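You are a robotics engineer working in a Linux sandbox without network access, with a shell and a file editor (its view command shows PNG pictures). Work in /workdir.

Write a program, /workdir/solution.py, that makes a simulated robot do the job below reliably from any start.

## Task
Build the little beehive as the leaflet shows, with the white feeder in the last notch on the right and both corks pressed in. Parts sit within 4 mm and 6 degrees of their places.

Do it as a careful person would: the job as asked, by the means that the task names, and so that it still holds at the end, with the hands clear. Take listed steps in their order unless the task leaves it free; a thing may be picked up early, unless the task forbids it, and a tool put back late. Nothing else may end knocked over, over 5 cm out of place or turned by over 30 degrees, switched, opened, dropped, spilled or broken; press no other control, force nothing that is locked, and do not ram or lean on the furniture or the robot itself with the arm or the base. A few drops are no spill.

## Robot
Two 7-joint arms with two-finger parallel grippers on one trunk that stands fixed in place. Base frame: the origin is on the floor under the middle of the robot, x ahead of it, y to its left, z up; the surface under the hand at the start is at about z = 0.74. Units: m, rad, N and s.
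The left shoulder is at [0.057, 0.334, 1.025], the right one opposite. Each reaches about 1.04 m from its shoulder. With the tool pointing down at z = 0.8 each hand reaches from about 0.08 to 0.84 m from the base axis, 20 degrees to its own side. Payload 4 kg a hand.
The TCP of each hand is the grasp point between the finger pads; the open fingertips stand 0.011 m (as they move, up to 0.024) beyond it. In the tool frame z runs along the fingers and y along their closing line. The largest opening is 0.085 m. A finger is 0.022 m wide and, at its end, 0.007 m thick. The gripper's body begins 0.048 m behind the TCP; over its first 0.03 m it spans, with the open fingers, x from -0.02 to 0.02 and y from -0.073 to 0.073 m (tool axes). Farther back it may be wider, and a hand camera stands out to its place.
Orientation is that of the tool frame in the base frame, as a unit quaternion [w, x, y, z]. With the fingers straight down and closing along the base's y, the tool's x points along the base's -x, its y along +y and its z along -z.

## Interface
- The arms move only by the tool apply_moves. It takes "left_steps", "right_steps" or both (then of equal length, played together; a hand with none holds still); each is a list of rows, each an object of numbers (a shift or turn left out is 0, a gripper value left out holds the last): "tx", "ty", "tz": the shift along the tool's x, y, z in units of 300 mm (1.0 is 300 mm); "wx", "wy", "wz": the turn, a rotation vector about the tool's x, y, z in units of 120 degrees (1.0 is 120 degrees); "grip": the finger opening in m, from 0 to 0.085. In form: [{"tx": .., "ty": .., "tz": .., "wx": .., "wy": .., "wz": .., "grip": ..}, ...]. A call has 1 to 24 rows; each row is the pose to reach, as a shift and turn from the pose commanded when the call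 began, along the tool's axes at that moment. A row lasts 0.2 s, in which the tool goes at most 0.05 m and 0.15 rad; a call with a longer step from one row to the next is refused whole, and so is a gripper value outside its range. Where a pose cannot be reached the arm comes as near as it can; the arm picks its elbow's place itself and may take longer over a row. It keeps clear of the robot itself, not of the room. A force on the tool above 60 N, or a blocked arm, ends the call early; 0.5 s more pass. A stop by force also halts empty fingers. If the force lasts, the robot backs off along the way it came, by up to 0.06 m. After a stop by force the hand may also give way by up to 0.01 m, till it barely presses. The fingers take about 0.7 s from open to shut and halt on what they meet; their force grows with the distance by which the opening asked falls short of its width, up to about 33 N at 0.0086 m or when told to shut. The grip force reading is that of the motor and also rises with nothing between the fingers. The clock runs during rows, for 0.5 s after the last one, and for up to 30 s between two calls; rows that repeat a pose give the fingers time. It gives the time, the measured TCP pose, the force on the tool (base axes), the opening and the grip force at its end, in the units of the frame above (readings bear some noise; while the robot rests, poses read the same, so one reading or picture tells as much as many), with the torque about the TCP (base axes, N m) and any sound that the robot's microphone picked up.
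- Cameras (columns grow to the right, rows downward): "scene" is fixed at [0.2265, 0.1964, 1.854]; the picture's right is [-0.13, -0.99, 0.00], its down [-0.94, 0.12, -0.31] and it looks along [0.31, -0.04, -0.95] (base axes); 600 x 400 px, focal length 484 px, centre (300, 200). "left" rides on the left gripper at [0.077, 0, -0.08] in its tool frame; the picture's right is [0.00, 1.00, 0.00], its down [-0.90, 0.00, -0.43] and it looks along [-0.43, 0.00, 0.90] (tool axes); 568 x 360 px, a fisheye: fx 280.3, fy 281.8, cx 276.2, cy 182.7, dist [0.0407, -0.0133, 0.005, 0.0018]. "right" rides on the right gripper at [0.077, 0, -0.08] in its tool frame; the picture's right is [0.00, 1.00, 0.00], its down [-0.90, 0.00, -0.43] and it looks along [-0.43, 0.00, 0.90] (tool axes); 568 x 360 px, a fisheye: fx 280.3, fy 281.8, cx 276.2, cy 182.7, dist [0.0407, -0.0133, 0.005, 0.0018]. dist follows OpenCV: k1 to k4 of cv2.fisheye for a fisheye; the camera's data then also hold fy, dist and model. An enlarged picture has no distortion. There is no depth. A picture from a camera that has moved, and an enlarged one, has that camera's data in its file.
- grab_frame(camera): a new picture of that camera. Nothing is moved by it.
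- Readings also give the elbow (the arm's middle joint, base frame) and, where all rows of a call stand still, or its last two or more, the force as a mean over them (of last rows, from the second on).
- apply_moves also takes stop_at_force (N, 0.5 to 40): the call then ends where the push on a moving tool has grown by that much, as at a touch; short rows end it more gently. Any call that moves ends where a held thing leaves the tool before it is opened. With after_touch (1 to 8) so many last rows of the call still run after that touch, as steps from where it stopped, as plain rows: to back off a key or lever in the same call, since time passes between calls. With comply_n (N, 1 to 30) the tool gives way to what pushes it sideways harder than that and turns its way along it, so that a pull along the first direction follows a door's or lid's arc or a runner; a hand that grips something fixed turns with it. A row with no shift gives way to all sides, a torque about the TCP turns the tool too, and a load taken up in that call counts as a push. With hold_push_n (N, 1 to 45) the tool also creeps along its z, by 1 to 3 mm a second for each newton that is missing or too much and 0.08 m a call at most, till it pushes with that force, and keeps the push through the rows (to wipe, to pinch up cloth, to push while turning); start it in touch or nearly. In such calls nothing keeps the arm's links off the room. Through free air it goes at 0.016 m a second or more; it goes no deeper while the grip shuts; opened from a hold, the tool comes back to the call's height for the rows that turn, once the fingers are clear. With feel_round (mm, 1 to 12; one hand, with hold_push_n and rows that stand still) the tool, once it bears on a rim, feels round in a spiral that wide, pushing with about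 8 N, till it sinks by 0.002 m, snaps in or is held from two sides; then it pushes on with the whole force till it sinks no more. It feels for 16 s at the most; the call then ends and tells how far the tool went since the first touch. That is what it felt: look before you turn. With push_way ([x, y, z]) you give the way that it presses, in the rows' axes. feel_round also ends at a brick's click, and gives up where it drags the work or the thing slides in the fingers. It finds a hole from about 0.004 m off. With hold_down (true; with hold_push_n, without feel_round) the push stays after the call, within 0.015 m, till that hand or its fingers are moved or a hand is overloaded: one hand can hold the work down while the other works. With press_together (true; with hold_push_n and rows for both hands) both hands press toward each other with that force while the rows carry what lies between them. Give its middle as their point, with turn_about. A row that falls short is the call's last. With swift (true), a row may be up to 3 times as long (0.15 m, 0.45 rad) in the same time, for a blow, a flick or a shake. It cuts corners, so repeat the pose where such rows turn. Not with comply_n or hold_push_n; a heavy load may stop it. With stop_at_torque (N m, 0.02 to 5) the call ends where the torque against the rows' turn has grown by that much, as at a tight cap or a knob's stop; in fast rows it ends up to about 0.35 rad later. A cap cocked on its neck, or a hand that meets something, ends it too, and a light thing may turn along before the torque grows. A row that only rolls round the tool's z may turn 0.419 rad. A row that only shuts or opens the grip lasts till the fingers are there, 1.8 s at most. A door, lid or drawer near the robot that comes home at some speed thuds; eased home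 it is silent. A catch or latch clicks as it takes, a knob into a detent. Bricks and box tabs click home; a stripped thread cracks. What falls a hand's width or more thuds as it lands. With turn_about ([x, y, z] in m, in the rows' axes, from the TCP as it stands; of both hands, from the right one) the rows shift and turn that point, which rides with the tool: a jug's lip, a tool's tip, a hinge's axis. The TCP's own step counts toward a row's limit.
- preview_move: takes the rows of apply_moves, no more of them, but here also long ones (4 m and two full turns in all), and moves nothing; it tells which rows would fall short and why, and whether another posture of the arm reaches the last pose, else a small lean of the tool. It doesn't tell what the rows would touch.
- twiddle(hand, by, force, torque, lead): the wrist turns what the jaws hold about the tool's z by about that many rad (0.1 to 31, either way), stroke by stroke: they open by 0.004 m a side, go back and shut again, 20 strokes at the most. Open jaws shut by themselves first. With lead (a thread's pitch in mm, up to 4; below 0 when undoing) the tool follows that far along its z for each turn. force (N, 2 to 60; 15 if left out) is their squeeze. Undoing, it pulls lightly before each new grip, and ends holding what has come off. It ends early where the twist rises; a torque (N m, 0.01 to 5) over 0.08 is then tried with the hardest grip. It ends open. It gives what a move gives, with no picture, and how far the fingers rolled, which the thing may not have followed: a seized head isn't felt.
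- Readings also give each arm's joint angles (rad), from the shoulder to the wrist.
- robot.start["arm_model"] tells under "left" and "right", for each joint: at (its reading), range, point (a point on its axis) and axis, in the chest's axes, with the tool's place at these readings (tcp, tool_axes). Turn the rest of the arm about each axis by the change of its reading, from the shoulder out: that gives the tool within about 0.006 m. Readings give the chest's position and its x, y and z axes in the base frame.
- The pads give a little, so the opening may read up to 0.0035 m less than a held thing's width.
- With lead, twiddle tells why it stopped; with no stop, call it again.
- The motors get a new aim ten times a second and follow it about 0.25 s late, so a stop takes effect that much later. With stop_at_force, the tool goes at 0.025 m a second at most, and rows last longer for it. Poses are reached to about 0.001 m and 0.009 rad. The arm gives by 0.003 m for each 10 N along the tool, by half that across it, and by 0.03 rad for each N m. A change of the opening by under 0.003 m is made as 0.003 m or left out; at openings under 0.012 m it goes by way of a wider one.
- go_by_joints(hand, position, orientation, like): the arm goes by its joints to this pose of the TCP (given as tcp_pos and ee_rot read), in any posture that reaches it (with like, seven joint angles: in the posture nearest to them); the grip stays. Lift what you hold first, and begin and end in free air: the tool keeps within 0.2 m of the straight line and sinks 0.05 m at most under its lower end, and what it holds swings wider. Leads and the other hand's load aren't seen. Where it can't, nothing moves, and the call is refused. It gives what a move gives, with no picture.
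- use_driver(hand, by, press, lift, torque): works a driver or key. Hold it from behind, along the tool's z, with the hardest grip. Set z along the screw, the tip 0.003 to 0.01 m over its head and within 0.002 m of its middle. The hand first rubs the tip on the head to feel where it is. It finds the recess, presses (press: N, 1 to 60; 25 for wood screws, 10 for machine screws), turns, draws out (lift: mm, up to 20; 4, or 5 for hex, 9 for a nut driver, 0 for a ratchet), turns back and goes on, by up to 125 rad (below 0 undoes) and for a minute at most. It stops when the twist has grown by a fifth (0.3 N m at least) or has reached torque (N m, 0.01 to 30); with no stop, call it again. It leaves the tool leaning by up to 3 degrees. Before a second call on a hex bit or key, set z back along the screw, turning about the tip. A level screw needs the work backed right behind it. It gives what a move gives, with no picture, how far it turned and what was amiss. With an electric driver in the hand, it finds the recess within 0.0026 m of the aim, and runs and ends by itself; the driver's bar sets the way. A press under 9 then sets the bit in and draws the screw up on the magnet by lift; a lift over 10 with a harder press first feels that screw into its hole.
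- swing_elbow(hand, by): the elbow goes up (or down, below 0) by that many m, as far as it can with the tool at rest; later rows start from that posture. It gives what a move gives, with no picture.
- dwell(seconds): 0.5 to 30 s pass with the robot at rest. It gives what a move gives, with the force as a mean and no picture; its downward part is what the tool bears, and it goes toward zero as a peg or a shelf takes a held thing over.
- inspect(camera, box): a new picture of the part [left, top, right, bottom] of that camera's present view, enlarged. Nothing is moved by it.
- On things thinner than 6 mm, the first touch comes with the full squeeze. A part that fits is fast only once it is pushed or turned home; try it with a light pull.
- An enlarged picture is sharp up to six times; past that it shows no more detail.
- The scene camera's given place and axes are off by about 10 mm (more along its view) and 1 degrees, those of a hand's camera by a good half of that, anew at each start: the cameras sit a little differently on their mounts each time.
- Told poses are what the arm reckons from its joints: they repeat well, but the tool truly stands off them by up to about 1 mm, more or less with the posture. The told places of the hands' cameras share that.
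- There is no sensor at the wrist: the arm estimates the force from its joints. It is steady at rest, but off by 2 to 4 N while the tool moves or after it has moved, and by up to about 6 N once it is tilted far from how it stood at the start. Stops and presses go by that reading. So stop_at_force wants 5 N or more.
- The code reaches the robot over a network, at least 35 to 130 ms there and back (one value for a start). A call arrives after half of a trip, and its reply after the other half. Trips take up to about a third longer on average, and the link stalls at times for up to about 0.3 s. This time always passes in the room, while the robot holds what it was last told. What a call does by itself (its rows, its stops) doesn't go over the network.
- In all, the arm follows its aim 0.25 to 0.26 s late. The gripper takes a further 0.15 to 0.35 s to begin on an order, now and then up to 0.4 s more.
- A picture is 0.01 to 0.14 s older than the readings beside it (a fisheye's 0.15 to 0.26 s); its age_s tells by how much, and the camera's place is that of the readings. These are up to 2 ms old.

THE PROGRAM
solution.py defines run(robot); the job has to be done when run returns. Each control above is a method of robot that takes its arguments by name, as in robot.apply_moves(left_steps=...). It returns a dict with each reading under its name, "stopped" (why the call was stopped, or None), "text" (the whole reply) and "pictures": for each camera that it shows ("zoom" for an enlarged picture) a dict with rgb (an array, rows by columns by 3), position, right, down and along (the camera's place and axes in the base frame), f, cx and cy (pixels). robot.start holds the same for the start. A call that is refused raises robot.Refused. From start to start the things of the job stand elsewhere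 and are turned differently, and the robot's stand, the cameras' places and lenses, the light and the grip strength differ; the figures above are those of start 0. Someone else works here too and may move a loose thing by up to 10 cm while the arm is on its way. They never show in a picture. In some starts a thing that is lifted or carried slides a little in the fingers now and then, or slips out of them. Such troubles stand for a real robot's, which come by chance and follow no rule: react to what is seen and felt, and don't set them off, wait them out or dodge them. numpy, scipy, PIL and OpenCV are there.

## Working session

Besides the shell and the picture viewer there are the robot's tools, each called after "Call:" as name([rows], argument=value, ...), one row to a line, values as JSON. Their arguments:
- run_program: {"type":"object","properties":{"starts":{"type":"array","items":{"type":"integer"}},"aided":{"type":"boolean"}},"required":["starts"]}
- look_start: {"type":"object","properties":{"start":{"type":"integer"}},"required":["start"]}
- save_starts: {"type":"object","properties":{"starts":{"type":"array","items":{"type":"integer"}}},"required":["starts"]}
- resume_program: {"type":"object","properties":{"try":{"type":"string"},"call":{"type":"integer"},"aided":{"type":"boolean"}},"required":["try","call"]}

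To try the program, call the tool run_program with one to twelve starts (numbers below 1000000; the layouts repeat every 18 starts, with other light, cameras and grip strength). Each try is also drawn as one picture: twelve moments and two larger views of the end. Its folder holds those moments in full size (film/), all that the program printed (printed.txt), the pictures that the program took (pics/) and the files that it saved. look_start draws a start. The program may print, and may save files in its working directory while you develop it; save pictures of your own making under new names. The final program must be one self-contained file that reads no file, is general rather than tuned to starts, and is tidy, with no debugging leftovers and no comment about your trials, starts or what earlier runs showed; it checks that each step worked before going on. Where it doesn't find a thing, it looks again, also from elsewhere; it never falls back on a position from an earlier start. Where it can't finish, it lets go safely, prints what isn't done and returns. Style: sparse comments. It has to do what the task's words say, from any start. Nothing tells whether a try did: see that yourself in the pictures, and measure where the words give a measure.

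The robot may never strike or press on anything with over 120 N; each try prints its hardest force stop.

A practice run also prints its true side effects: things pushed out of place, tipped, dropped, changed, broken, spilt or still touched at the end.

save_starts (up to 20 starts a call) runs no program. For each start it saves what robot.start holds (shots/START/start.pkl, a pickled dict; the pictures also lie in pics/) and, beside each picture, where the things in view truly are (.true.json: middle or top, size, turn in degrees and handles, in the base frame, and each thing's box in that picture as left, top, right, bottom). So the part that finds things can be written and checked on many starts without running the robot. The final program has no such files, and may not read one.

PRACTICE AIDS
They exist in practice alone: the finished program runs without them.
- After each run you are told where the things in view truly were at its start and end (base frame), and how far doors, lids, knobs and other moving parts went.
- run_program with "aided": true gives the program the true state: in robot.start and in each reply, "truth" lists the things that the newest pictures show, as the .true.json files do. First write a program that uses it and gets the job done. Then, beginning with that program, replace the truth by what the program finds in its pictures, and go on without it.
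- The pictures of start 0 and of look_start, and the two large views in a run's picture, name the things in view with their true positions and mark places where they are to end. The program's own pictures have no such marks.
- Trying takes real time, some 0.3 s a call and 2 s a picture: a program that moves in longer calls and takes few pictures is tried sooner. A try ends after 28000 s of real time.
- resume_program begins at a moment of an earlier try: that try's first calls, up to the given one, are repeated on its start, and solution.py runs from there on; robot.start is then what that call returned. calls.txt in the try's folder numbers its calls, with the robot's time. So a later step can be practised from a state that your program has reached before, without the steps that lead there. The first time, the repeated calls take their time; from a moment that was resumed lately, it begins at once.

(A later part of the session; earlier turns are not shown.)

```bash
cd /workdir && cat src/h_build.py
```

```text
# ---------------------------------------------------------------- carrying a part

IN_HAND, ON_TABLE = (0.0015, 0.0005, 0.001, 0.005, 0.02, 0.005), (0.002, 0.002, 0.0008, 0.002, 0.002, 0.01)
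SLIDES = [k * np.array([0.003, 0, 0.004, 0, 0.06, 0]) for k in (1, 2.5, 4)]
PRESS = 32.0
NUDGES = ((0, 0), (0, 0), (0, 1), (1, 0), (-1, 0), (0, -1), (1, 2), (-1, -2))


def sideways(part, T):
    """How far the part's underside lies beside where it would at that pose."""
    shape = part.shape
    corners = shape.middle + shape.half * np.array([(a, b, -1) for a, b in CORNERS])
    return np.linalg.norm((apply(T, corners) - apply(part.T, corners))[:, :2], axis=1).max()


def refit(belief, view, others, spreads=()):
    """Fits one body to a picture; as long as the fit is poor, after ever wider searches."""
    body, start, trials = belief.body, belief.body.T, []
    for k, spread in enumerate([None, *spreads]):
        if k and max(trial[0] for trial in trials) > 0.8 - 0.04 * k:
            break
        body.T = start
        if k:
            polish(body, [view], others, spread, belief.axes, belief.pivot, 4 + k, 800 * k)
            belief = Belief(body, belief.doubt, belief.axes, belief.pivot)
        fit([belief], [view], others, (2, 1.5, 1, 0.7, 0.7))
        trials.append((quality(body, [view], others) - 0.04 * bool(k), body.T))
    body.quality, body.T = max(trials, key=lambda trial: trial[0])


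class Carry:
    """One job: a part is taken, brought over its place, let in and released."""

    def __init__(self, bench, job):
        self.bench, self.job = bench, job
        self.arm, self.part, self.grasp = job.arm, job.part, job.grasp
        self.origin, self.taken, self.held = None, None, None

    def spot(self, wide):
        """Looks at the part where it stands."""
        view, others = self.bench.look(self.arm), self.bench.without(self.part)
        seen = settle(self.part.put(self.part.T), [view], others, wide)
        if seen.quality < SURE or self.part.kind == "gate":
            seen = max(seen, settle(self.part.put(self.part.T), [view], others, wide, True), key=lambda b: b.quality)
        note("spot", self.part.kind, round(seen.quality, 2), *shown(seen.T, self.part.T))  # DEV
        keep("scene", [(b.kind, b.T) for b in [seen, *others]])  # DEV
        if seen.quality < CLOSE:
            raise Lost(f"the {self.part.kind} is not where it was")
        self.part.T = seen.T
        return view

    def approach(self):
        """Hovers over the part; tells whether a close look bears out the plan."""
        before = self.part.T
        self.bench.go(self.arm, backed(before @ self.grasp.T, HOVER))
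        view, trusted, self.bench.recounted = self.spot(1.0), self.bench.recounted, False
        if not trusted and self.bench.forget_absent([view]):
            self.bench.recount(self.part.middle)
            return False
        found = holds(self.bench, self.part.kind, self.part.T, lift_of(self.part), self.bench.without(self.part),
                      [(self.arm, self.grasp)])
        for hold in found.values():
            self.job = self.job._replace(take=hold.opening)
        return bool(found) and gap(before, self.part.T)[1] < 0.4

    def take(self):
        arm, part = self.arm, self.part
        arm.grip(self.job.take)
        for far in (0.04, 0.034, 0.012, 0):
            aim = backed(part.T @ self.grasp.T, far)
            if not arm.feel(aim, pace=0.005 if far else 0.002) and gap(arm.pose, aim)[0] > 3 * MM:
                raise Trouble(f"the fingers met something beside the {part.kind}")
            if far == 0.04:
                before = part.T
                self.spot(0.4)
                if gap(before, part.T)[1] > 0.4:
                    raise Trouble(f"the {part.kind} lies otherwise than it seemed")
        arm.grip(0)
        if abs(arm.opening - self.grasp.width) > min(3.5 * MM, 0.7 * self.grasp.width):
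            raise Trouble(f"the fingers did not close on the {part.kind}")
        error = inv(arm.pose) @ part.T @ self.grasp.T
        self.taken = self.held = pose(error[:3, 3] * [1, 0, 1], rot(rotvec(error) * EY)) @ inv(self.grasp.T)
        part.T = arm.pose @ self.held
        self.origin = Place(TABLE_TOP, inv(TABLE_TOP.T) @ part.T, lift_of(part) / MM - 20)
        top = shifted(arm.pose, lift_of(part) * EZ)
        if not (arm.feel(top, force=12) or arm.feel(top, force=12)):
            raise Trouble(f"the {part.kind} does not come free")

    def check_grip(self):
        if self.arm.opening < 0.5 * self.grasp.width:
            raise Slipped(f"the {self.part.kind} slipped out")
        self.part.T = self.arm.pose @ self.held

    def sight(self, place, wide=False):
        """Measures the held part, which may have slid, and its place in one picture."""
        self.check_grip()
        bench, part, tool = self.bench, self.part, self.arm.pose
        view = bench.look(self.arm)
        pads = apply(tool, (fingertip(self.grasp.width) - 0.008) * EZ)
        before = part.T, place.aim()  # DEV
        refit(Belief(part, IN_HAND, tool[:3, :3], pads, tool @ self.taken), view, bench.without(part), SLIDES)
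        self.held = inv(tool) @ part.T
        if apart(self.held, self.taken, 0.003, 0.04):
            note("SLID", part.kind, *shown(self.held @ self.grasp.T, self.taken @ self.grasp.T))  # DEV
            self.taken = self.held
        group = bench.hive if place.host in bench.hive else [place.host]
        if place.host is not TABLE_TOP and part.kind != "roof":
            whole = joined(group)
            refit(Belief(whole, ON_TABLE, pivot=place.aim()[:3, 3], T=levelled(whole.T)), view, bench.without(*group),
                  [(0.003, 0.003, 0, 0, 0, 0.02)] * wide)
            note("   host", round(whole.quality, 2), *shown(whole.T @ inv(group[0].T) @ before[1], before[1]))  # DEV
            if wide and whole.quality < CLOSE - 0.05:
                raise Trouble(f"the {place.host.kind} is not where it was")
            carry(group, whole.T)
            if place.host is not group[0]:
                refit(Belief(place.host, (0.001, 0.001, 0.0002, 0.003, 0.001, 0.005), pivot=place.aim()[:3, 3]), view,
                      bench.without(place.host))
        note("   held", round(part.quality, 2), *shown(part.T, before[0]), "off", *shown(part.T, place.aim()))  # DEV
        keep("scene", [(b.kind, b.T) for b in bench.things])  # DEV
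        keep("held", part.kind, self.held, self.taken, self.grasp.width)  # DEV

    def tool_at(self, place, offset):
        return place.aim(offset) @ inv(self.held)

    def line_up(self, place, stops):
        for k, stop in enumerate(stops):
            for attempt in range(4):
                if (k or attempt) and not self.arm.feel(self.tool_at(place, stop), pace=0.004):
                    return False
                self.sight(place, wide=k == 0)
                if sideways(self.part, place.aim(stop)) < (0.6 if k == len(stops) - 1 else 1.5 if k else 3) * MM:
                    break
        return True

    def let_in(self, place, mouth):
        """Lowers the part from just above its mouth; tells whether it came down to its seat."""
        force, top = PRESS if self.part.kind == "cork" and place.host.kind == "roof" else TOUCH, mouth[2]
        slack = 0.0025 if self.part.kind == "screen" else 0.004
        levels = [(top - 0.011, 0.0015), *((z, 0.005) for z in np.linspace(top - 0.011, 0.005, int(top / 0.04) + 2)[1:])]
        for level, pace in (levels if top > 0.02 else []) + [(-0.0005 * force, 0.0015)]:
            aim = self.tool_at(place, np.r_[mouth[:2], level])
            for push in (force, force + 5):
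                self.arm.feel(aim, pace=pace, force=push)
                self.check_grip()
                if self.height(place) < max(level, 0) + slack:
                    break
            else:
                return False
            self.sight(place)
        return self.height(place) < slack + MM

    def height(self, place):
        return self.part.T[2, 3] - place.aim()[2, 3]

    def bring(self, place):
        self.check_grip()
        self.bench.go(self.arm, self.tool_at(place, place.stops[0]), self.part)
        for nudge in NUDGES:
            stops = place.stops + place.local[:3, :2] @ nudge * [MM, MM, 0]
            if self.line_up(place, stops) and self.let_in(place, stops[-1]):
                return
            self.check_grip()
            note("RETRY", self.part.kind, self.height(place))  # DEV
            self.arm.feel(shifted(self.arm.pose, (stops[0, 2] - self.height(place)) * EZ), force=15)
        raise Trouble(f"the {self.part.kind} does not go in")

    def release(self, opening):
        self.held = None
        self.arm.grip(opening)
        if room(hand_at(self.arm.pose, OPEN), [TABLE_TOP, *self.bench.things]) < 0.05:
            clear = backed(self.arm.pose, HOVER)
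            self.arm.feel(backed(self.arm.pose, 0.03), force=10)
            self.arm.move(clear)
        self.arm.grip(OPEN)

    def press(self, place):
        """Presses a cork home with the closed fingertips."""
        R = self.arm.pose[:3, :3]
        tip = R @ [-np.clip(0.06 * R[2, 0], -0.009, 0.009), 0, fingertip(0)]
        start, top = self.arm.pose, pose(apply(place.aim(), 22.5 * MM * EZ) - tip, R)
        self.arm.grip(0)
        self.arm.move(shifted(top, 0.018 * EZ))
        self.arm.feel(shifted(top, -0.014 * EZ), pace=0.002, force=PRESS)
        note("pressed", (self.arm.pose[:3, 3] - top[:3, 3]) / MM)  # DEV
        self.arm.move(shifted(top, 0.018 * EZ), start)
        self.arm.grip(OPEN)

    def sits(self, place):
        """Looks whether the released part stayed in its place, the right way round."""
        part, aim = self.part, place.aim()
        view, others = self.bench.look(self.arm), self.bench.without(part)
        if absent(part.put(aim), [view], others):
            raise Lost(f"the {part.kind} did not stay in its place")
        trials = [part.put(T) for T in (look_alikes(part.put(aim))[:4] if part.kind in ("post", "front") else [aim])]
        for trial in trials:
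            refit(Belief(trial, (0.002, 0.002, 0.002, 0.01, 0.01, 0.02)), view, others)
        part.T = max(trials, key=lambda t: (evidence(t, [view], others) - 0.4).sum() + 8 * (t is trials[0])).T
        far, angle = gap(part.T, aim)
        note("SITS", self.part.kind, round(far / MM, 1), round(np.degrees(angle), 1), self.arm.readings["clock"], [round(t.quality, 2) for t in trials])  # DEV
        keep("scene", [(b.kind, b.T) for b in self.bench.things])  # DEV
        return far < 3.5 * MM and angle < 0.09

    def run(self):
        place = self.job.place
        self.take()
        self.bring(place)
        self.release(self.job.leave)
        self.part.T = place.rest(self.part.kind)
        if place.host.kind == "roof":
            self.press(place)
        if place.host in self.bench.hive and self.sits(place):
            self.part.T = place.aim()
            self.bench.hive.append(self.part)

    def holding(self):
        return self.held is not None and self.arm.opening > 0.5 * self.grasp.width

    def abandon(self):
        """Sets a held part back where it came from, and frees the hand."""
        with contextlib.suppress(Trouble):
            if self.holding():
                self.bring(self.origin)
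                self.release(self.job.take)
        with contextlib.suppress(Trouble):
            if self.holding():
                self.arm.feel(shifted(self.arm.pose, (TABLE - self.arm.pose[2, 3]) * EZ))
                self.part.T = self.arm.pose @ self.held
        if self.arm.opening < OPEN - 0.003:
            self.release(self.job.take)


# ---------------------------------------------------------------- the whole job

def perform(bench, job):
    """Tries a job; tells whether it went without trouble."""
    note("JOB", job.part.kind, job.part.middle, "to", job.place.host.kind, job.arm.name, round(job.cost, 1), job.grasp.width,  # DEV
         np.degrees(np.arccos([-(T @ job.grasp.T)[2, 2] for T in (job.part.T, job.place.aim())])).round())  # DEV
    carrying = Carry(bench, job)
    try:
        if job.part.kind == "roof":
            bench.measure_hive(job.arm, job.place.aim(job.place.stops[0]) @ job.grasp.T)
        if not carrying.approach():
            return False
        carrying.run()
        return True
    except Trouble as trouble:
        note("TROUBLE", trouble)  # DEV
        if isinstance(trouble, Lost):
            last = job.arm.pose[:3, 3] if isinstance(trouble, Slipped) else job.part.middle
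            bench.things.remove(job.part)
            carrying.release(job.take)
            bench.recount(last)
        else:
            carrying.abandon()
            job.grasp.cost += 0.4
            if carrying.origin:
                bench.recount(job.place.aim()[:3, 3])
        return False


def drag_clear(bench, part):
    """Slides a flat part, under the closed fingertips, to where the fingers can get round it."""
    others, options = [bench.clutter, *bench.without(part)], []
    faces = apply(part.T, part.shape.face)
    top = max(faces[np.linalg.norm((faces - part.middle)[:, :2], axis=1) < 0.006], key=lambda p: p[2])
    for way in (0.025 * R[0] for R in spins(12)):
        free = min(room(part.put(shifted(part.T, way * share)), others) for share in (0.3, 0.6, 1))
        after = free > MM and holds(bench, part.kind, shifted(part.T, way), lift_of(part), others)
        for arm, R in itertools.product(bench.arms, spins(12, tilt=EX * PI)) if after else ():
            T = pose(top + fingertip(0) * EZ, R)
            margin = min(room(hand_at(shifted(T, d), 0), others, 0.012) for d in (0, way, 0.04 * EZ))
            if margin > 3 * MM and all(arm.solve(shifted(T, d)) is not None for d in (0, way, 0.06 * EZ, way + 0.06 * EZ)):
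                options.append((min(hold.cost for hold in after.values()) + 0.01 / margin - 20 * free, arm, T, way))
    if not options:
        raise Trouble(f"no way was found to take the {part.kind}")
    _, arm, T, way = min(options, key=lambda option: option[0])
    note("DRAG", way)  # DEV
    bench.go(arm, shifted(T, 0.06 * EZ))
    arm.grip(0)
    arm.feel(shifted(T, 0.008 * EZ))
    arm.feel(shifted(T, -0.008 * EZ), pace=0.001)
    arm.feel(shifted(arm.pose, -MM * EZ), shifted(arm.pose, way - MM * EZ), pace=0.003, force=20)
    arm.move(shifted(T, way + 0.06 * EZ))
    arm.grip(OPEN)
    bench.things.remove(part)
    bench.recount(part.middle)


def clear_gate(bench):
    """Moves the gate early if the growing hive would shut it in, or if it leans on a wall."""
    shell = [Body(kind, bench.hive[0].T @ T) for kind in ("post", *WALLS) for T in SLOTS[kind][2]]
    for _ in range(3):
        later = shell + [b for b in bench.things if b.kind not in ("screen", "post", "gate", *WALLS)]
        leaves = [reach(bench, "gate", empty_slots("gate", shell)[0][0], later)]
        for gate in bench.loose("gate"):
            now, then = (holds(bench, "gate", gate.T, lift_of(gate), things) for things in (bench.without(gate), later))
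            hard = min((hold.cost for hold in then.values()), default=99) > min((hold.cost for hold in now.values()), default=99) + 0.5
            leans = room(gate, [b for b in bench.things if b.kind in WALLS]) < 2 * MM
            job = (hard or leans) and detour(bench, gate, now, leaves, later)
            if not job or perform(bench, job):
                return


def fill(bench, kind):
    for _ in range(8 + 4 * COUNTS[kind]):
        slots = empty_slots(kind, bench.hive)
        if not slots:
            return
        if not bench.loose(kind):
            bench.recount()
        if not bench.loose(kind):
            raise Trouble(f"a {kind} was not found")
        job = plan(bench, bench.loose(kind), slots[:1] if kind == "frame" else slots)
        if job:
            perform(bench, job)
        else:
            drag_clear(bench, bench.loose(kind)[0])
    if empty_slots(kind, bench.hive):
        raise Trouble(f"too many tries with the {kind}")


def run(robot):
    bench, problem = Bench(robot), None
    try:
        bench.survey()
        note("FOUND", *(f"{b.kind} {b.quality:.2f}" for b in bench.things if b.quality < 0.66), bench.missing())  # DEV
        keep("scene", [(b.kind, b.T) for b in bench.things])  # DEV
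        clear_gate(bench)
        for kind in SLOTS:
            fill(bench, kind)
    except Trouble as trouble:
        problem = trouble
    for arm in bench.arms:
        with contextlib.suppress(Trouble):
            bench.park(arm)
    left = [f"{n} x {kind}" for kind in SLOTS for n in [COUNTS[kind] - sum(b.kind == kind for b in bench.hive)] if n]
    print(f"Stopped: {problem}. Not set in: {', '.join(left)}." if left else "The hive is built.")
```

```bash
cd /workdir && cat src/a_base.py src/b_shapes.py src/c_fit.py
```

```text
"""Builds the little beehive: finds the parts by fitting their shapes to pictures and sets them in one by one."""
import contextlib
import itertools
import time
from collections import namedtuple
from functools import cached_property, lru_cache

import cv2
import numpy as np
from numpy.linalg import inv
from scipy import ndimage
from scipy.optimize import least_squares, linear_sum_assignment
from scipy.spatial import cKDTree
from scipy.spatial.transform import Rotation

MM = 0.001
PI = np.pi
TABLE = 0.74
HANDS = ("left", "right")
EX, EY, EZ = np.eye(3)


# ---------------------------------------------------------------- poses

def pose(p=(0, 0, 0), R=None):
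    T = np.eye(4)
    T[:3, 3] = p
    if R is not None:
        T[:3, :3] = R
    return T


def rot(v):
    return cv2.Rodrigues(np.asarray(v, float))[0]


def rotvec(R):
    return Rotation.from_matrix(R[:3, :3]).as_rotvec()


def at(x=0.0, y=0.0, z=0.0, yaw=0.0):
    """A pose given in millimetres."""
    return pose(np.array([x, y, z]) * MM, rot(EZ * yaw))


def turn(v):
    return pose(R=rot(v))


def apply(T, points):
    return points @ T[:3, :3].T + T[:3, 3]


def shifted(T, d):
    return pose(T[:3, 3] + d, T[:3, :3])


def nudged(T, step, pivot):
    R = rot(step[3:])
    return pose(R @ (T[:3, 3] - pivot) + pivot + step[:3], R @ T[:3, :3])


def norm(v):
    return float(np.linalg.norm(v))


def unit(v):
    return v / (np.linalg.norm(v, axis=-1, keepdims=True) + 1e-12)


def gap(A, B):
    return norm(A[:3, 3] - B[:3, 3]), norm(rotvec(A[:3, :3].T @ B[:3, :3]))


def apart(A, B, far, angle):
    return bool(np.any(np.greater(gap(A, B), (far, angle))))


def yaw_of(T):
    return np.arctan2(T[1, 0], T[0, 0])


def levelled(T):
    return pose([*T[:2, 3], TABLE], rot(EZ * yaw_of(T)))


def thin(rows, count):
    return rows if len(rows) <= count else rows[np.random.default_rng(0).permutation(len(rows))[:count]]


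def segment_distance(p, a, b):
    t = np.clip((p - a) @ (b - a) / ((b - a) @ (b - a) + 1e-12), 0, 1)
    return np.linalg.norm(p - a - t[..., None] * (b - a), axis=-1)


# ---------------------------------------------------------------- shapes (millimetres)

TOP, WOOD, GREEN, YELLOW, RED, WHITE, OTHER = (1 << k for k in range(7))
ANY = WOOD | GREEN | YELLOW | RED | WHITE | OTHER


def block(colour, x, y, z, holes=()):
    """Boxes that make up a block with square holes; a single number is a half width."""
    def span(*ranges):
        return np.array([(-r, r) if np.isscalar(r) else sorted(r) for r in ranges], float).T
    pieces = [span(x, y, z)]
    for hole in holes:
        h, kept = span(*hole), []
        for b in pieces:
            if np.any(h[0] >= b[1]) or np.any(h[1] <= b[0]):
                kept.append(b)
                continue
            for axis, side in itertools.product((2, 0, 1), (0, 1)):
                if b[0, axis] < h[side, axis] < b[1, axis]:
                    kept.append(b.copy())
                    kept[-1][1 - side, axis] = b[side, axis] = h[side, axis]
        pieces = kept
    return [(b[0] * MM, b[1] * MM, colour) for b in pieces]


def around(c, r):
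    return c - r, c + r


class Shape:
    """A union of boxes, with sample points on its edges and faces."""

    def __init__(self, boxes, rings=(), pitch=3.0, round_=False):
        self.lo, self.hi, self.colours = (np.array(a) for a in zip(*boxes))
        picks = np.array(list(itertools.product((False, True), repeat=3)))
        self.bound(np.where(picks, self.hi[:, None], self.lo[:, None]))
        if pitch:
            self.sample_edges(rings, pitch * MM, round_)
            self.sample_faces(2 * pitch * MM)
            self.skin = np.vstack([self.edge[::3], thin(self.face, 250)])
            self.slack = np.zeros(len(self.skin))

    def bound(self, corners):
        lo, hi = corners.min((0, 1)), corners.max((0, 1))
        self.corners, self.middle, self.half, self.radius = corners, (lo + hi) / 2, (hi - lo) / 2, norm(hi - lo) / 2

    @cached_property
    def outward(self):
        """Which face points have nothing of the shape in front of them."""
        return ~np.any([self.inside(self.face + far * self.normal) for far in np.arange(0.002, 0.05, 0.0035)], axis=0)

    def inside(self, p):
        p = p[..., None, :]
        return ((p > self.lo) & (p < self.hi)).all(-1).any(-1)

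    def sample_edges(self, rings, pitch, round_):
        points, ways = [], []
        for a in () if round_ else range(3):
            b, c = (a + 1) % 3, (a + 2) % 3
            cuts = np.unique(np.r_[self.lo[:, a], self.hi[:, a]].round(6))
            lines = {(u, v) for lo, hi in zip(self.lo.round(6), self.hi.round(6))
                     for u in (lo[b], hi[b]) for v in (lo[c], hi[c])}
            for u, v in sorted(lines):
                probe = np.zeros((4, len(cuts) - 1, 3))
                probe[..., a] = (cuts[1:] + cuts[:-1]) / 2
                probe[..., b] = u + 1e-5 * np.array([[1], [1], [-1], [-1]])
                probe[..., c] = v + 1e-5 * np.array([[1], [-1], [1], [-1]])
                change = np.diff(np.r_[0, self.inside(probe).sum(0) == 1, 0].astype(int))
                for start, end in zip(cuts[change > 0], cuts[change < 0]):
                    n = max(1, round((end - start) / pitch))
                    p = np.zeros((n, 3))
                    p[:, a], p[:, b], p[:, c] = start + (np.arange(n) + 0.5) * (end - start) / n, u, v
                    points.append(p)
                    ways.append(np.tile(np.eye(3)[a], (n, 1)))
        for x, y, z, r in rings:
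            t = np.linspace(0, 2 * PI, 28, endpoint=False)
            points.append(np.c_[x + r * np.cos(t), y + r * np.sin(t), z + 0 * t] * MM)
            ways.append(np.c_[-np.sin(t), np.cos(t), 0 * t])
        self.edge, self.way = np.vstack(points), np.vstack(ways)

    def sample_faces(self, pitch):
        points, normals, colours = [], [], []
        for (lo, hi, colour), a, side in itertools.product(zip(self.lo, self.hi, self.colours), range(3), (-1, 1)):
            counts = np.maximum(1, np.round((hi - lo) / pitch)).astype(int)
            ticks = [l + (np.arange(n) + 0.5001) * (h - l) / n for l, h, n in zip(lo, hi, counts)]
            ticks[a] = [hi[a] if side > 0 else lo[a]]
            normal = side * np.eye(3)[a]
            p = np.stack(np.meshgrid(*ticks), -1).reshape(-1, 3)
            p = p[~self.inside(p + 1e-5 * normal)]
            points.append(p)
            normals.append(np.tile(normal, (len(p), 1)))
            colours += [colour] * len(p)
        self.face, self.normal, self.tint = np.vstack(points), np.vstack(normals), np.array(colours)

    def hides(self, eye, points, grow=0.0):
        """Which sight lines from the eye to the points pass through the shape."""
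        ray = points - eye
        step = 1 / np.where(np.abs(ray) < 1e-9, 1e-9, ray)
        last = 1 - 0.0008 / np.linalg.norm(ray, axis=1)

        def crossed(lo, hi, rows):
            a, b = (lo - grow - eye) * step[rows, None], (hi + grow - eye) * step[rows, None]
            enter, leave = np.minimum(a, b).max(2), np.maximum(a, b).min(2)
            return ((enter < leave - 1e-6) & (enter < last[rows, None]) & (leave > 0)).any(1)
        hit = crossed(self.middle - self.half, self.middle + self.half, slice(None))
        hit[hit] = crossed(self.lo, self.hi, hit.copy())
        return hit

    def distance(self, points):
        d = np.maximum(self.lo - points[:, None], points[:, None] - self.hi)
        return (np.linalg.norm(np.maximum(d, 0), axis=2) + np.minimum(d.max(2), 0)).min(1)


class Group(Shape):
    """Bodies that move as one, in the frame of the first."""

    def __init__(self, bodies):
        self.members = [b.put(inv(bodies[0].T) @ b.T) for b in bodies]
        corners, self.edge, self.face = (np.concatenate([apply(m.T, getattr(m.shape, name)) for m in self.members])
                                         for name in ("corners", "edge", "face"))
        self.way, self.normal = (np.concatenate([getattr(m.shape, name) @ m.T[:3, :3].T for m in self.members])
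                                 for name in ("way", "normal"))
        self.tint = np.concatenate([m.shape.tint for m in self.members])
        self.bound(corners)

    def inside(self, p):
        return np.any([m.shape.inside(apply(inv(m.T), p)) for m in self.members], axis=0)

    def hides(self, eye, points, grow=0.0):
        hit = np.zeros(len(points), bool)
        for m in self.members[::-1]:
            hit[~hit] = m.shape.hides(apply(inv(m.T), eye), apply(inv(m.T), points[~hit]), grow)
        return hit


class Body:
    def __init__(self, kind, T, shape=None):
        self.kind, self.T, self.shape = kind, T, shape or SHAPES[kind]
        self.quality = 0.0

    @property
    def middle(self):
        return apply(self.T, self.shape.middle)

    @property
    def bottom(self):
        return apply(self.T, self.shape.corners)[..., 2].min()

    def put(self, T):
        return Body(self.kind, T, self.shape)


def joined(bodies):
    return Body(bodies[0].kind, bodies[0].T, Group(bodies) if len(bodies) > 1 else bodies[0].shape)


def carry(bodies, T):
    """Moves the first body to a pose, and the others with it."""
    change = T @ inv(bodies[0].T)
    for body in bodies:
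        body.T = change @ body.T


# ---------------------------------------------------------------- pictures

TABLE_HUE = np.array([0.35, 0.10])
HUES = ((TOP, 0.35, 0.10), (TOP, 0.29, 0.07), (WOOD, 0.2, 0.23), (WOOD, 0.11, 0.16), (GREEN, -0.17, 0.28),
        (YELLOW, 0.2, 0.62), (YELLOW, 0.05, 0.5), (RED, 0.62, 0.05), (WHITE, 0, 0), (OTHER, -0.3, -0.03))


def hue_of(rgb):
    logs = np.log(rgb + 6.0)
    return logs[..., :2] - logs[..., 1:]


def hue_table():
    hues = np.array(HUES)
    grid = np.stack(np.meshgrid(*[np.arange(256) / 100 - 0.8] * 2, indexing="ij"), -1)
    return hues[np.linalg.norm(grid[..., None, :] - hues[:, 1:], axis=-1).argmin(-1), 0].astype(np.uint8)


HUE_TABLE = hue_table()


def pick(image, uv, how=cv2.INTER_LINEAR):
    return cv2.remap(image, np.asarray(uv, np.float32), None, how, borderMode=cv2.BORDER_REPLICATE)


class Camera:
    """What is learnt of a camera: its true pose in its told one, and its colour cast."""

    def __init__(self):
        self.mount, self.cast = np.eye(4), np.zeros(2)

    def balance(self, images):
        pixels = np.vstack([cv2.blur(image, (5, 5))[::5, ::5].reshape(-1, 3) for image in images])
        hues, centre = hue_of(pixels[pixels.max(1) > 60].astype(float)), TABLE_HUE + [0.03, 0]
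        for radius in (0.16, 0.13, 0.1, 0.08, 0.06):
            near = np.linalg.norm(hues - centre, axis=1) < radius
            if near.any():
                centre = np.median(hues[near], axis=0)
        self.cast = centre - TABLE_HUE


class View:
    """A pinhole picture; blinds are the robot's own parts that may stand in it."""

    def __init__(self, picture, camera, blinds=()):
        self.rgb = picture["rgb"]
        self.f, self.centre = picture["f"], np.array([picture["cx"], picture["cy"]]) - 0.5
        u, _, vt = np.linalg.svd(np.array([picture["right"], picture["down"], picture["along"]]).T)
        self.told = pose(picture["position"], u @ vt)
        self.camera, self.blinds, self.slip = camera, list(blinds), np.eye(4)
        self.size = np.array(self.rgb.shape[1::-1])

    @property
    def T(self):
        return self.told @ self.camera.mount @ self.slip

    @cached_property
    def smooth(self):
        return cv2.GaussianBlur(self.rgb.astype(np.float32), (0, 0), 0.7)

    @cached_property
    def labels(self):
        soft = cv2.GaussianBlur(self.smooth, (0, 0), 0.9)
        index = np.clip((hue_of(soft) - self.camera.cast + 0.805) * 100, 0, 255).astype(np.uint8)
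        labels = HUE_TABLE[index[..., 0], index[..., 1]]
        labels[soft.max(2) < 22] = OTHER
        labels[(soft[..., 1] > 243) & (soft[..., 2] > 215)] = WOOD | WHITE
        return labels

    @cached_property
    def grain(self):
        """Edge strength and direction as a double-angle vector, sharp and blurred."""
        gx, gy = (cv2.Sobel(self.smooth, cv2.CV_32F, *d, scale=0.125) for d in ((1, 0), (0, 1)))
        field = np.dstack([(gx * gx - gy * gy).sum(2), 2 * (gx * gy).sum(2)])
        field /= np.linalg.norm(field, axis=2, keepdims=True) + 90
        return field, cv2.GaussianBlur(field, (0, 0), 2.5)

    def project(self, points):
        c = apply(inv(self.T), points)
        return c[..., :2] / np.maximum(c[..., 2:], 1e-3) * self.f + self.centre

    def within(self, uv, border=3):
        return ((uv > border) & (uv < self.size - 1 - border)).all(-1)

    def scale(self, point):
        return self.f / max(0.05, apply(inv(self.T), point)[2])

    def sees(self, points, bodies):
        eye = self.T[:3, 3]
        seen = self.within(self.project(points))
        if not seen.any():
            return seen
        middle = points.mean(0)
        spread = np.linalg.norm(points - middle, axis=1).max()
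        for grow, group in ((-2e-5, bodies), (0.002, self.blinds)):
            for body in group:
                if seen.any() and segment_distance(body.middle, eye, middle) < body.shape.radius + spread:
                    back = inv(body.T)
                    seen[seen] = ~body.shape.hides(apply(back, eye), apply(back, points[seen]), grow)
        return seen

    def cover(self, body):
        mask = np.zeros(self.rgb.shape[:2], np.uint8)
        corners = apply(body.T, body.shape.corners)
        ahead = (apply(inv(self.T), corners)[..., 2] > 0.01).all(1)
        for box in self.project(corners[ahead]):
            cv2.fillConvexPoly(mask, cv2.convexHull(box.round().astype(np.int32)), 255)
        return cv2.dilate(mask, np.ones((5, 5), np.uint8))

    def unexplained(self, bodies):
        """The labels, with 0 where the bodies or the robot account for them."""
        taken = np.zeros_like(self.labels)
        for body in bodies:
            taken |= self.cover(body) & np.uint8(np.bitwise_or.reduce(body.shape.tint) | OTHER)
        for blind in self.blinds:
            taken |= self.cover(blind)
        return self.labels * (self.labels & taken == 0)

    def tinted(self, points, tints):
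        return pick(self.labels, self.project(points), cv2.INTER_NEAREST) & tints > 0

    def edges_of(self, body, others):
        """The body's edge points that this picture should show clear of other edges."""
        points, ways = apply(body.T, body.shape.edge), body.shape.way @ body.T[:3, :3].T
        rows = np.flatnonzero(self.sees(points, [body, *others]))
        if len(rows) < 3:
            return rows[:0]
        points, ways = points[rows], ways[rows]
        uv = self.project(points)
        tangent = self.project(points + MM * ways) - uv
        length = np.linalg.norm(tangent, axis=1)
        tangent = unit(tangent)
        i, j = cKDTree(uv).query_pairs(max(4.0, 2.5 * np.median(length)), output_type="ndarray").T
        d = uv[j] - uv[i]
        close = np.abs(d[:, 0] * tangent[i, 1] - d[:, 1] * tangent[i, 0]) < 3
        close &= np.abs((tangent[i] * tangent[j]).sum(1)) > 0.9
        close &= np.linalg.norm(np.cross(points[j] - points[i], ways[i]), axis=1) > 1.4 * MM
        depth = np.linalg.norm(points - self.T[:3, 3], axis=1)
        i, j = i[close], j[close]
        blurred = length * depth / self.f < 0.2 * MM
        blurred[np.where(depth[i] - points[i, 2] > depth[j] - points[j, 2], i, j)] = True
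        return rows[~blurred]

    def faces_of(self, body, others):
        points = apply(body.T, body.shape.face)
        facing = (unit(self.T[:3, 3] - points) * (body.shape.normal @ body.T[:3, :3].T)).sum(1)
        rows = thin(np.flatnonzero(facing > 0.2), 120)
        return rows[self.sees(points[rows], [body, *others])] if len(rows) else rows

    def find_edges(self, points, ways, reach):
        """For each edge point: the picture's normal, and the offset and strength of the likeliest edge along it."""
        uv = self.project(points)
        tangent = self.project(points + MM * ways) - uv
        length = np.linalg.norm(tangent, axis=1, keepdims=True)
        normal = unit(tangent)[:, ::-1] * [-1, 1]
        tangent = unit(tangent) * np.clip(length, 0.7, 3)
        steps = np.arange(-np.ceil(reach) - 2, np.ceil(reach) + 2.5)
        grid = uv[:, None] + steps[:, None] * normal[:, None]
        profile = sum(pick(self.smooth, grid + k * tangent[:, None], cv2.INTER_CUBIC) for k in (-0.8, 0, 0.8)) / 3
        slope = np.linalg.norm(profile[:, 2:] - profile[:, :-2], axis=2) / 2
        before, here, after = slope[:, :-2], slope[:, 1:-1], slope[:, 2:]
        merit = ((here >= before) & (here > after) & (here > 3)) * np.sqrt(np.minimum(here, 30))
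        merit = merit * np.exp(-(steps[2:-2] / reach) ** 2)
        best = np.arange(len(uv)), merit.argmax(1)
        bend = np.minimum(before[best] - 2 * here[best] + after[best], -1e-6)
        offset = steps[2:-2][best[1]] + np.clip((before[best] - after[best]) / (2 * bend), -0.5, 0.5)
        return normal, offset, here[best] * (merit[best] > 0)

    def agreement(self, points, ways, blurred):
        uv = self.project(points)
        t = unit(self.project(points + MM * ways) - uv)
        g = pick(self.grain[blurred], uv)
        return g[..., 0] * (t[..., 1] ** 2 - t[..., 0] ** 2) - g[..., 1] * 2 * t[..., 0] * t[..., 1]


# ---------------------------------------------------------------- fitting shapes to pictures

def best_views(body, views, others, count):
    points = apply(body.T, thin(body.shape.face, 30))
    shares = np.array([v.sees(points, others).mean() for v in views])
    merit = shares * np.sqrt([v.scale(body.middle) for v in views])
    rays = unit(np.array([v.T[:3, 3] for v in views]) - body.middle)
    chosen = []
    while len(chosen) < count and (merit * (shares > 0.25)).max() > 0:
        k = (merit * (shares > 0.25)).argmax()
        chosen.append(views[k])
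        merit *= np.minimum(1, np.linalg.norm(rays - rays[k], axis=1) / 0.35 + 0.3)
        merit[k] = 0
    return chosen


def evidence(body, views, others):
    """How well the pictures bear out each of the body's edge points, from 0 to 1; less where its colours are wrong."""
    edges, colours = [], []
    for view in views:
        rows = view.edges_of(body, others)
        if len(rows):
            points, ways = apply(body.T, body.shape.edge[rows]), body.shape.way[rows] @ body.T[:3, :3].T
            reach = max(2, 1.5 * MM * view.scale(body.middle))
            _, offset, strength = view.find_edges(points, ways, reach)
            aligned = np.clip(view.agreement(points[None], ways[None], False)[0] * 4, 0, 1)
            edges.append(aligned * (strength > 0) * np.exp(-(1.5 * offset / reach) ** 2))
        rows = view.faces_of(body, others)
        if len(rows):
            colours.append(view.tinted(apply(body.T, body.shape.face[None, rows]), body.shape.tint[rows])[0])
    if not edges or not colours:
        return np.zeros(0)
    return np.concatenate(edges) * min(1, np.concatenate(colours).mean() / 0.8)


def quality(body, views, others=()):
    marks = evidence(body, views, others)
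    return marks.sum() / (len(marks) + 8)


def polish(body, views, others, spread, axes=np.eye(3), pivot=None, rounds=5, first=200):
    """Random search for the pose whose edges and colours agree best; spread is its range about the given axes."""
    rng = np.random.default_rng(0)
    pivot = body.middle if pivot is None else pivot
    shape, start = body.shape, body.T
    shown = [(v, thin(v.edges_of(body, others), 90), thin(v.faces_of(body, others), 40)) for v in views]
    shown = [(v, e, f) for v, e, f in shown if len(e) and len(f)]
    if not shown:
        return
    spread = np.array(spread, float)
    elite = np.zeros((1, 6))
    for k in range(rounds):
        count = 160 if k else first
        fresh = elite[rng.integers(len(elite), size=count)] + rng.normal(size=(count, 6)) * spread * 0.5 ** k
        steps = np.vstack([elite, fresh])
        turns = Rotation.from_rotvec(steps[:, 3:] @ axes.T).as_matrix().transpose(0, 2, 1)
        shifts = (pivot + steps[:, :3] @ axes.T)[:, None]
        score = 0
        for view, e, f in shown:
            points = (apply(start, shape.edge[e]) - pivot) @ turns + shifts
            ways = shape.way[e] @ start[:3, :3].T @ turns
            tints = view.tinted((apply(start, shape.face[f]) - pivot) @ turns + shifts, shape.tint[f])
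            score = score + len(e) * (view.agreement(points, ways, k < rounds - 2).mean(1) + 0.6 * tints.mean(1))
        elite = steps[np.argsort(-score)[:8]]
    body.T = nudged(start, np.r_[axes @ elite[0, :3], axes @ elite[0, 3:]], pivot)


class Belief:
    """What is known of a body before a fit: a pose, and its doubt about a pivot along given axes."""

    def __init__(self, body, doubt, axes=np.eye(3), pivot=None, T=None):
        self.body, self.doubt, self.axes = body, np.array(doubt, float), axes
        self.T = body.T if T is None else T
        self.pivot = apply(self.T, body.shape.middle) if pivot is None else pivot

    def rows(self):
        D = self.T @ inv(self.body.T)
        weigh = np.kron(np.eye(2), self.axes.T) / self.doubt[:, None]
        return weigh, weigh @ np.r_[apply(D, self.pivot) - self.pivot, rotvec(D)]


def fit(beliefs, views, others=(), reaches=(3, 2, 1.2, 0.8, 0.8), loose=None):
    """Draws the bodies' edges onto the pictures' edges; loose gives the doubt of pictures that may move as well."""
    loose = loose or {}
    column = {id(x): 6 * k for k, x in enumerate([*beliefs, *loose])}
    bodies = [b.body for b in beliefs]
    others = [b for b in others if b not in bodies]
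    size, shown = 6 * len(column), []
    for k, reach in enumerate(reaches):
        if k in (0, len(reaches) // 2):
            shown = [(b, v, v.edges_of(b.body, [x for x in bodies if x is not b.body] + others))
                     for b in beliefs for v in views]
        H, g = np.zeros((size, size)), np.zeros(size)

        def add(keys, J, r):
            index = np.concatenate([column[id(key)] + np.arange(6) for key in keys])
            H[np.ix_(index, index)] += J.T @ J
            g[index] += J.T @ r
        for belief, view, rows in shown:
            if len(rows) < 3:
                continue
            body, C = belief.body, view.T
            points = apply(body.T, body.shape.edge[rows])
            c = apply(inv(C), points)
            pixels = max(1.8, reach * MM * view.f / np.median(c[:, 2]))
            normal, offset, strength = view.find_edges(points, body.shape.way[rows] @ body.T[:3, :3].T, pixels)
            weight = np.minimum(strength / 15, 1) / np.sqrt(1 + (offset / (0.3 * pixels)) ** 2) / (0.8 * pixels)
            local = np.c_[normal, -(normal * c[:, :2]).sum(1) / c[:, 2]] * (weight * view.f / c[:, 2])[:, None]
            world = local @ C[:3, :3].T
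            J = np.c_[world, np.cross(points - belief.pivot, world)]
            if view in loose:
                add((belief, view), np.c_[J, -local, -np.cross(c, local)], weight * offset)
            else:
                add((belief,), J, weight * offset)
        for belief in beliefs:
            add((belief,), *belief.rows())
        for view, doubt in loose.items():
            weigh = np.diag(1 / np.repeat(doubt, 3))
            add((view,), weigh, -weigh @ np.r_[view.slip[:3, 3], rotvec(view.slip)])
        step = np.linalg.solve(H, g).reshape(-1, 6)
        for belief, d in zip(beliefs, step):
            belief.body.T = nudged(belief.body.T, d, belief.pivot)
        for view, d in zip(loose, step[len(beliefs):]):
            view.slip = view.slip @ pose(d[:3], rot(d[3:]))


class ColourSpace:
    """For each cell over the table, the share of pictures that show a colour there, known bodies left aside."""

    def __init__(self, views, known, colours, cell=0.004):
        self.cell, self.origin = cell, np.array([0.1, -0.75, TABLE])
        nx, ny, nz = (np.array([1.05, 1.55, 0.18]) / cell).astype(int)
        counts = {c: np.zeros((nz, ny, nx), np.uint8) for c in colours}
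        total, top = np.zeros((nz, ny, nx), np.uint8), np.zeros((ny, nx), np.uint8)
        for view in views:
            labels = view.unexplained(known)
            P = np.array([[view.f, 0, view.centre[0]], [0, view.f, view.centre[1]], [0, 0, 1]]) @ inv(view.T)[:3]
            for k in range(nz):
                H = np.c_[P[:, :2] * cell, P @ np.r_[self.origin + EZ * k * cell, 1]]
                layer = cv2.warpPerspective(labels, H, (nx, ny), flags=cv2.INTER_NEAREST | cv2.WARP_INVERSE_MAP)
                total[k] += layer > 0
                for c in colours:
                    counts[c][k] += layer & c > 0
                if k == 0:
                    top |= cv2.erode(layer & TOP, np.ones((3, 3), np.uint8))
        self.share = {c: counts[c] / (total + np.float32(0.7)) for c in colours}
        patches = ndimage.label(top)[0]
        top[np.bincount(patches.ravel())[patches] * cell ** 2 < 0.002] = 0
        if top.any():
            cv2.fillConvexPoly(top, cv2.convexHull(cv2.findNonZero(top)), 1)
        self.inland = ndimage.distance_transform_edt(top) * cell

    def spots(self, mask):
        return self.origin + self.cell * np.c_[np.argwhere(mask)[:, ::-1], np.zeros(mask.sum())]

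    def propose(self, shape, rests, count):
        """The likeliest poses of a shape; rests are the poses it may have over the origin."""
        main = np.bincount(shape.tint[shape.outward]).argmax()
        nz, ny, nx = self.share[main].shape
        likely = ndimage.maximum_filter(self.share[main].max(0) > 0.45, int(2 * shape.half.min() / self.cell) + 3)
        likely = ndimage.binary_fill_holes(likely) & (self.inland > 0)
        stride = 1 if shape.radius < 0.12 else 2
        ys, xs = (stride * a for a in np.nonzero(likely[::stride, ::stride]))
        found = []
        for rest in rests:
            rise = shape.normal @ rest[2, :3]
            usable = shape.outward & (rise > -0.3) & (apply(rest, shape.face)[:, 2] < TABLE + nz * self.cell)
            inner = thin(np.flatnonzero(usable), 160)
            outer = thin(np.flatnonzero(usable & (rise < 0.75)), 100)
            points = apply(rest, np.vstack([(shape.face - 0.001 * shape.normal)[inner],
                                            (shape.face + 0.009 * shape.normal)[outer]]))
            cells = np.round((points - EZ * TABLE) / self.cell).astype(int)
            offsets = (np.clip(cells[:, 2], 0, nz - 1) * ny + cells[:, 1]) * nx + cells[:, 0]
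            tints = np.r_[shape.tint[inner], [main] * len(outer)]
            weights = np.r_[np.full(len(inner), 1 / len(inner)), np.full(len(outer), -0.7 / len(outer))]
            spots = ys * nx + xs
            for step, kept in ((12, 2500), (4, 400), (1, 150)):
                score = sum(weights[r] * self.share[tints[r]].take(spots + offsets[r], mode="clip")
                            for r in range(0, len(offsets), step))
                order = np.argsort(-score)[:kept]
                spots, score = spots[order], score[order]
            found += [(merit, spot % nx, spot // nx, rest) for merit, spot in zip(score, spots) if merit > 0.12]
        poses, middles = [], np.full((1, 3), 9.0)
        for _, x, y, rest in sorted(found, key=lambda f: -f[0])[:6000]:
            T = shifted(rest, np.r_[self.origin[:2] + self.cell * np.array([x, y]), 0])
            if np.linalg.norm(middles - apply(T, shape.middle), axis=1).min() > max(0.02, 0.25 * shape.radius):
                poses.append(T)
                middles = np.vstack([middles, apply(T, shape.middle)])
                if len(poses) == count:
                    break
        return poses
```

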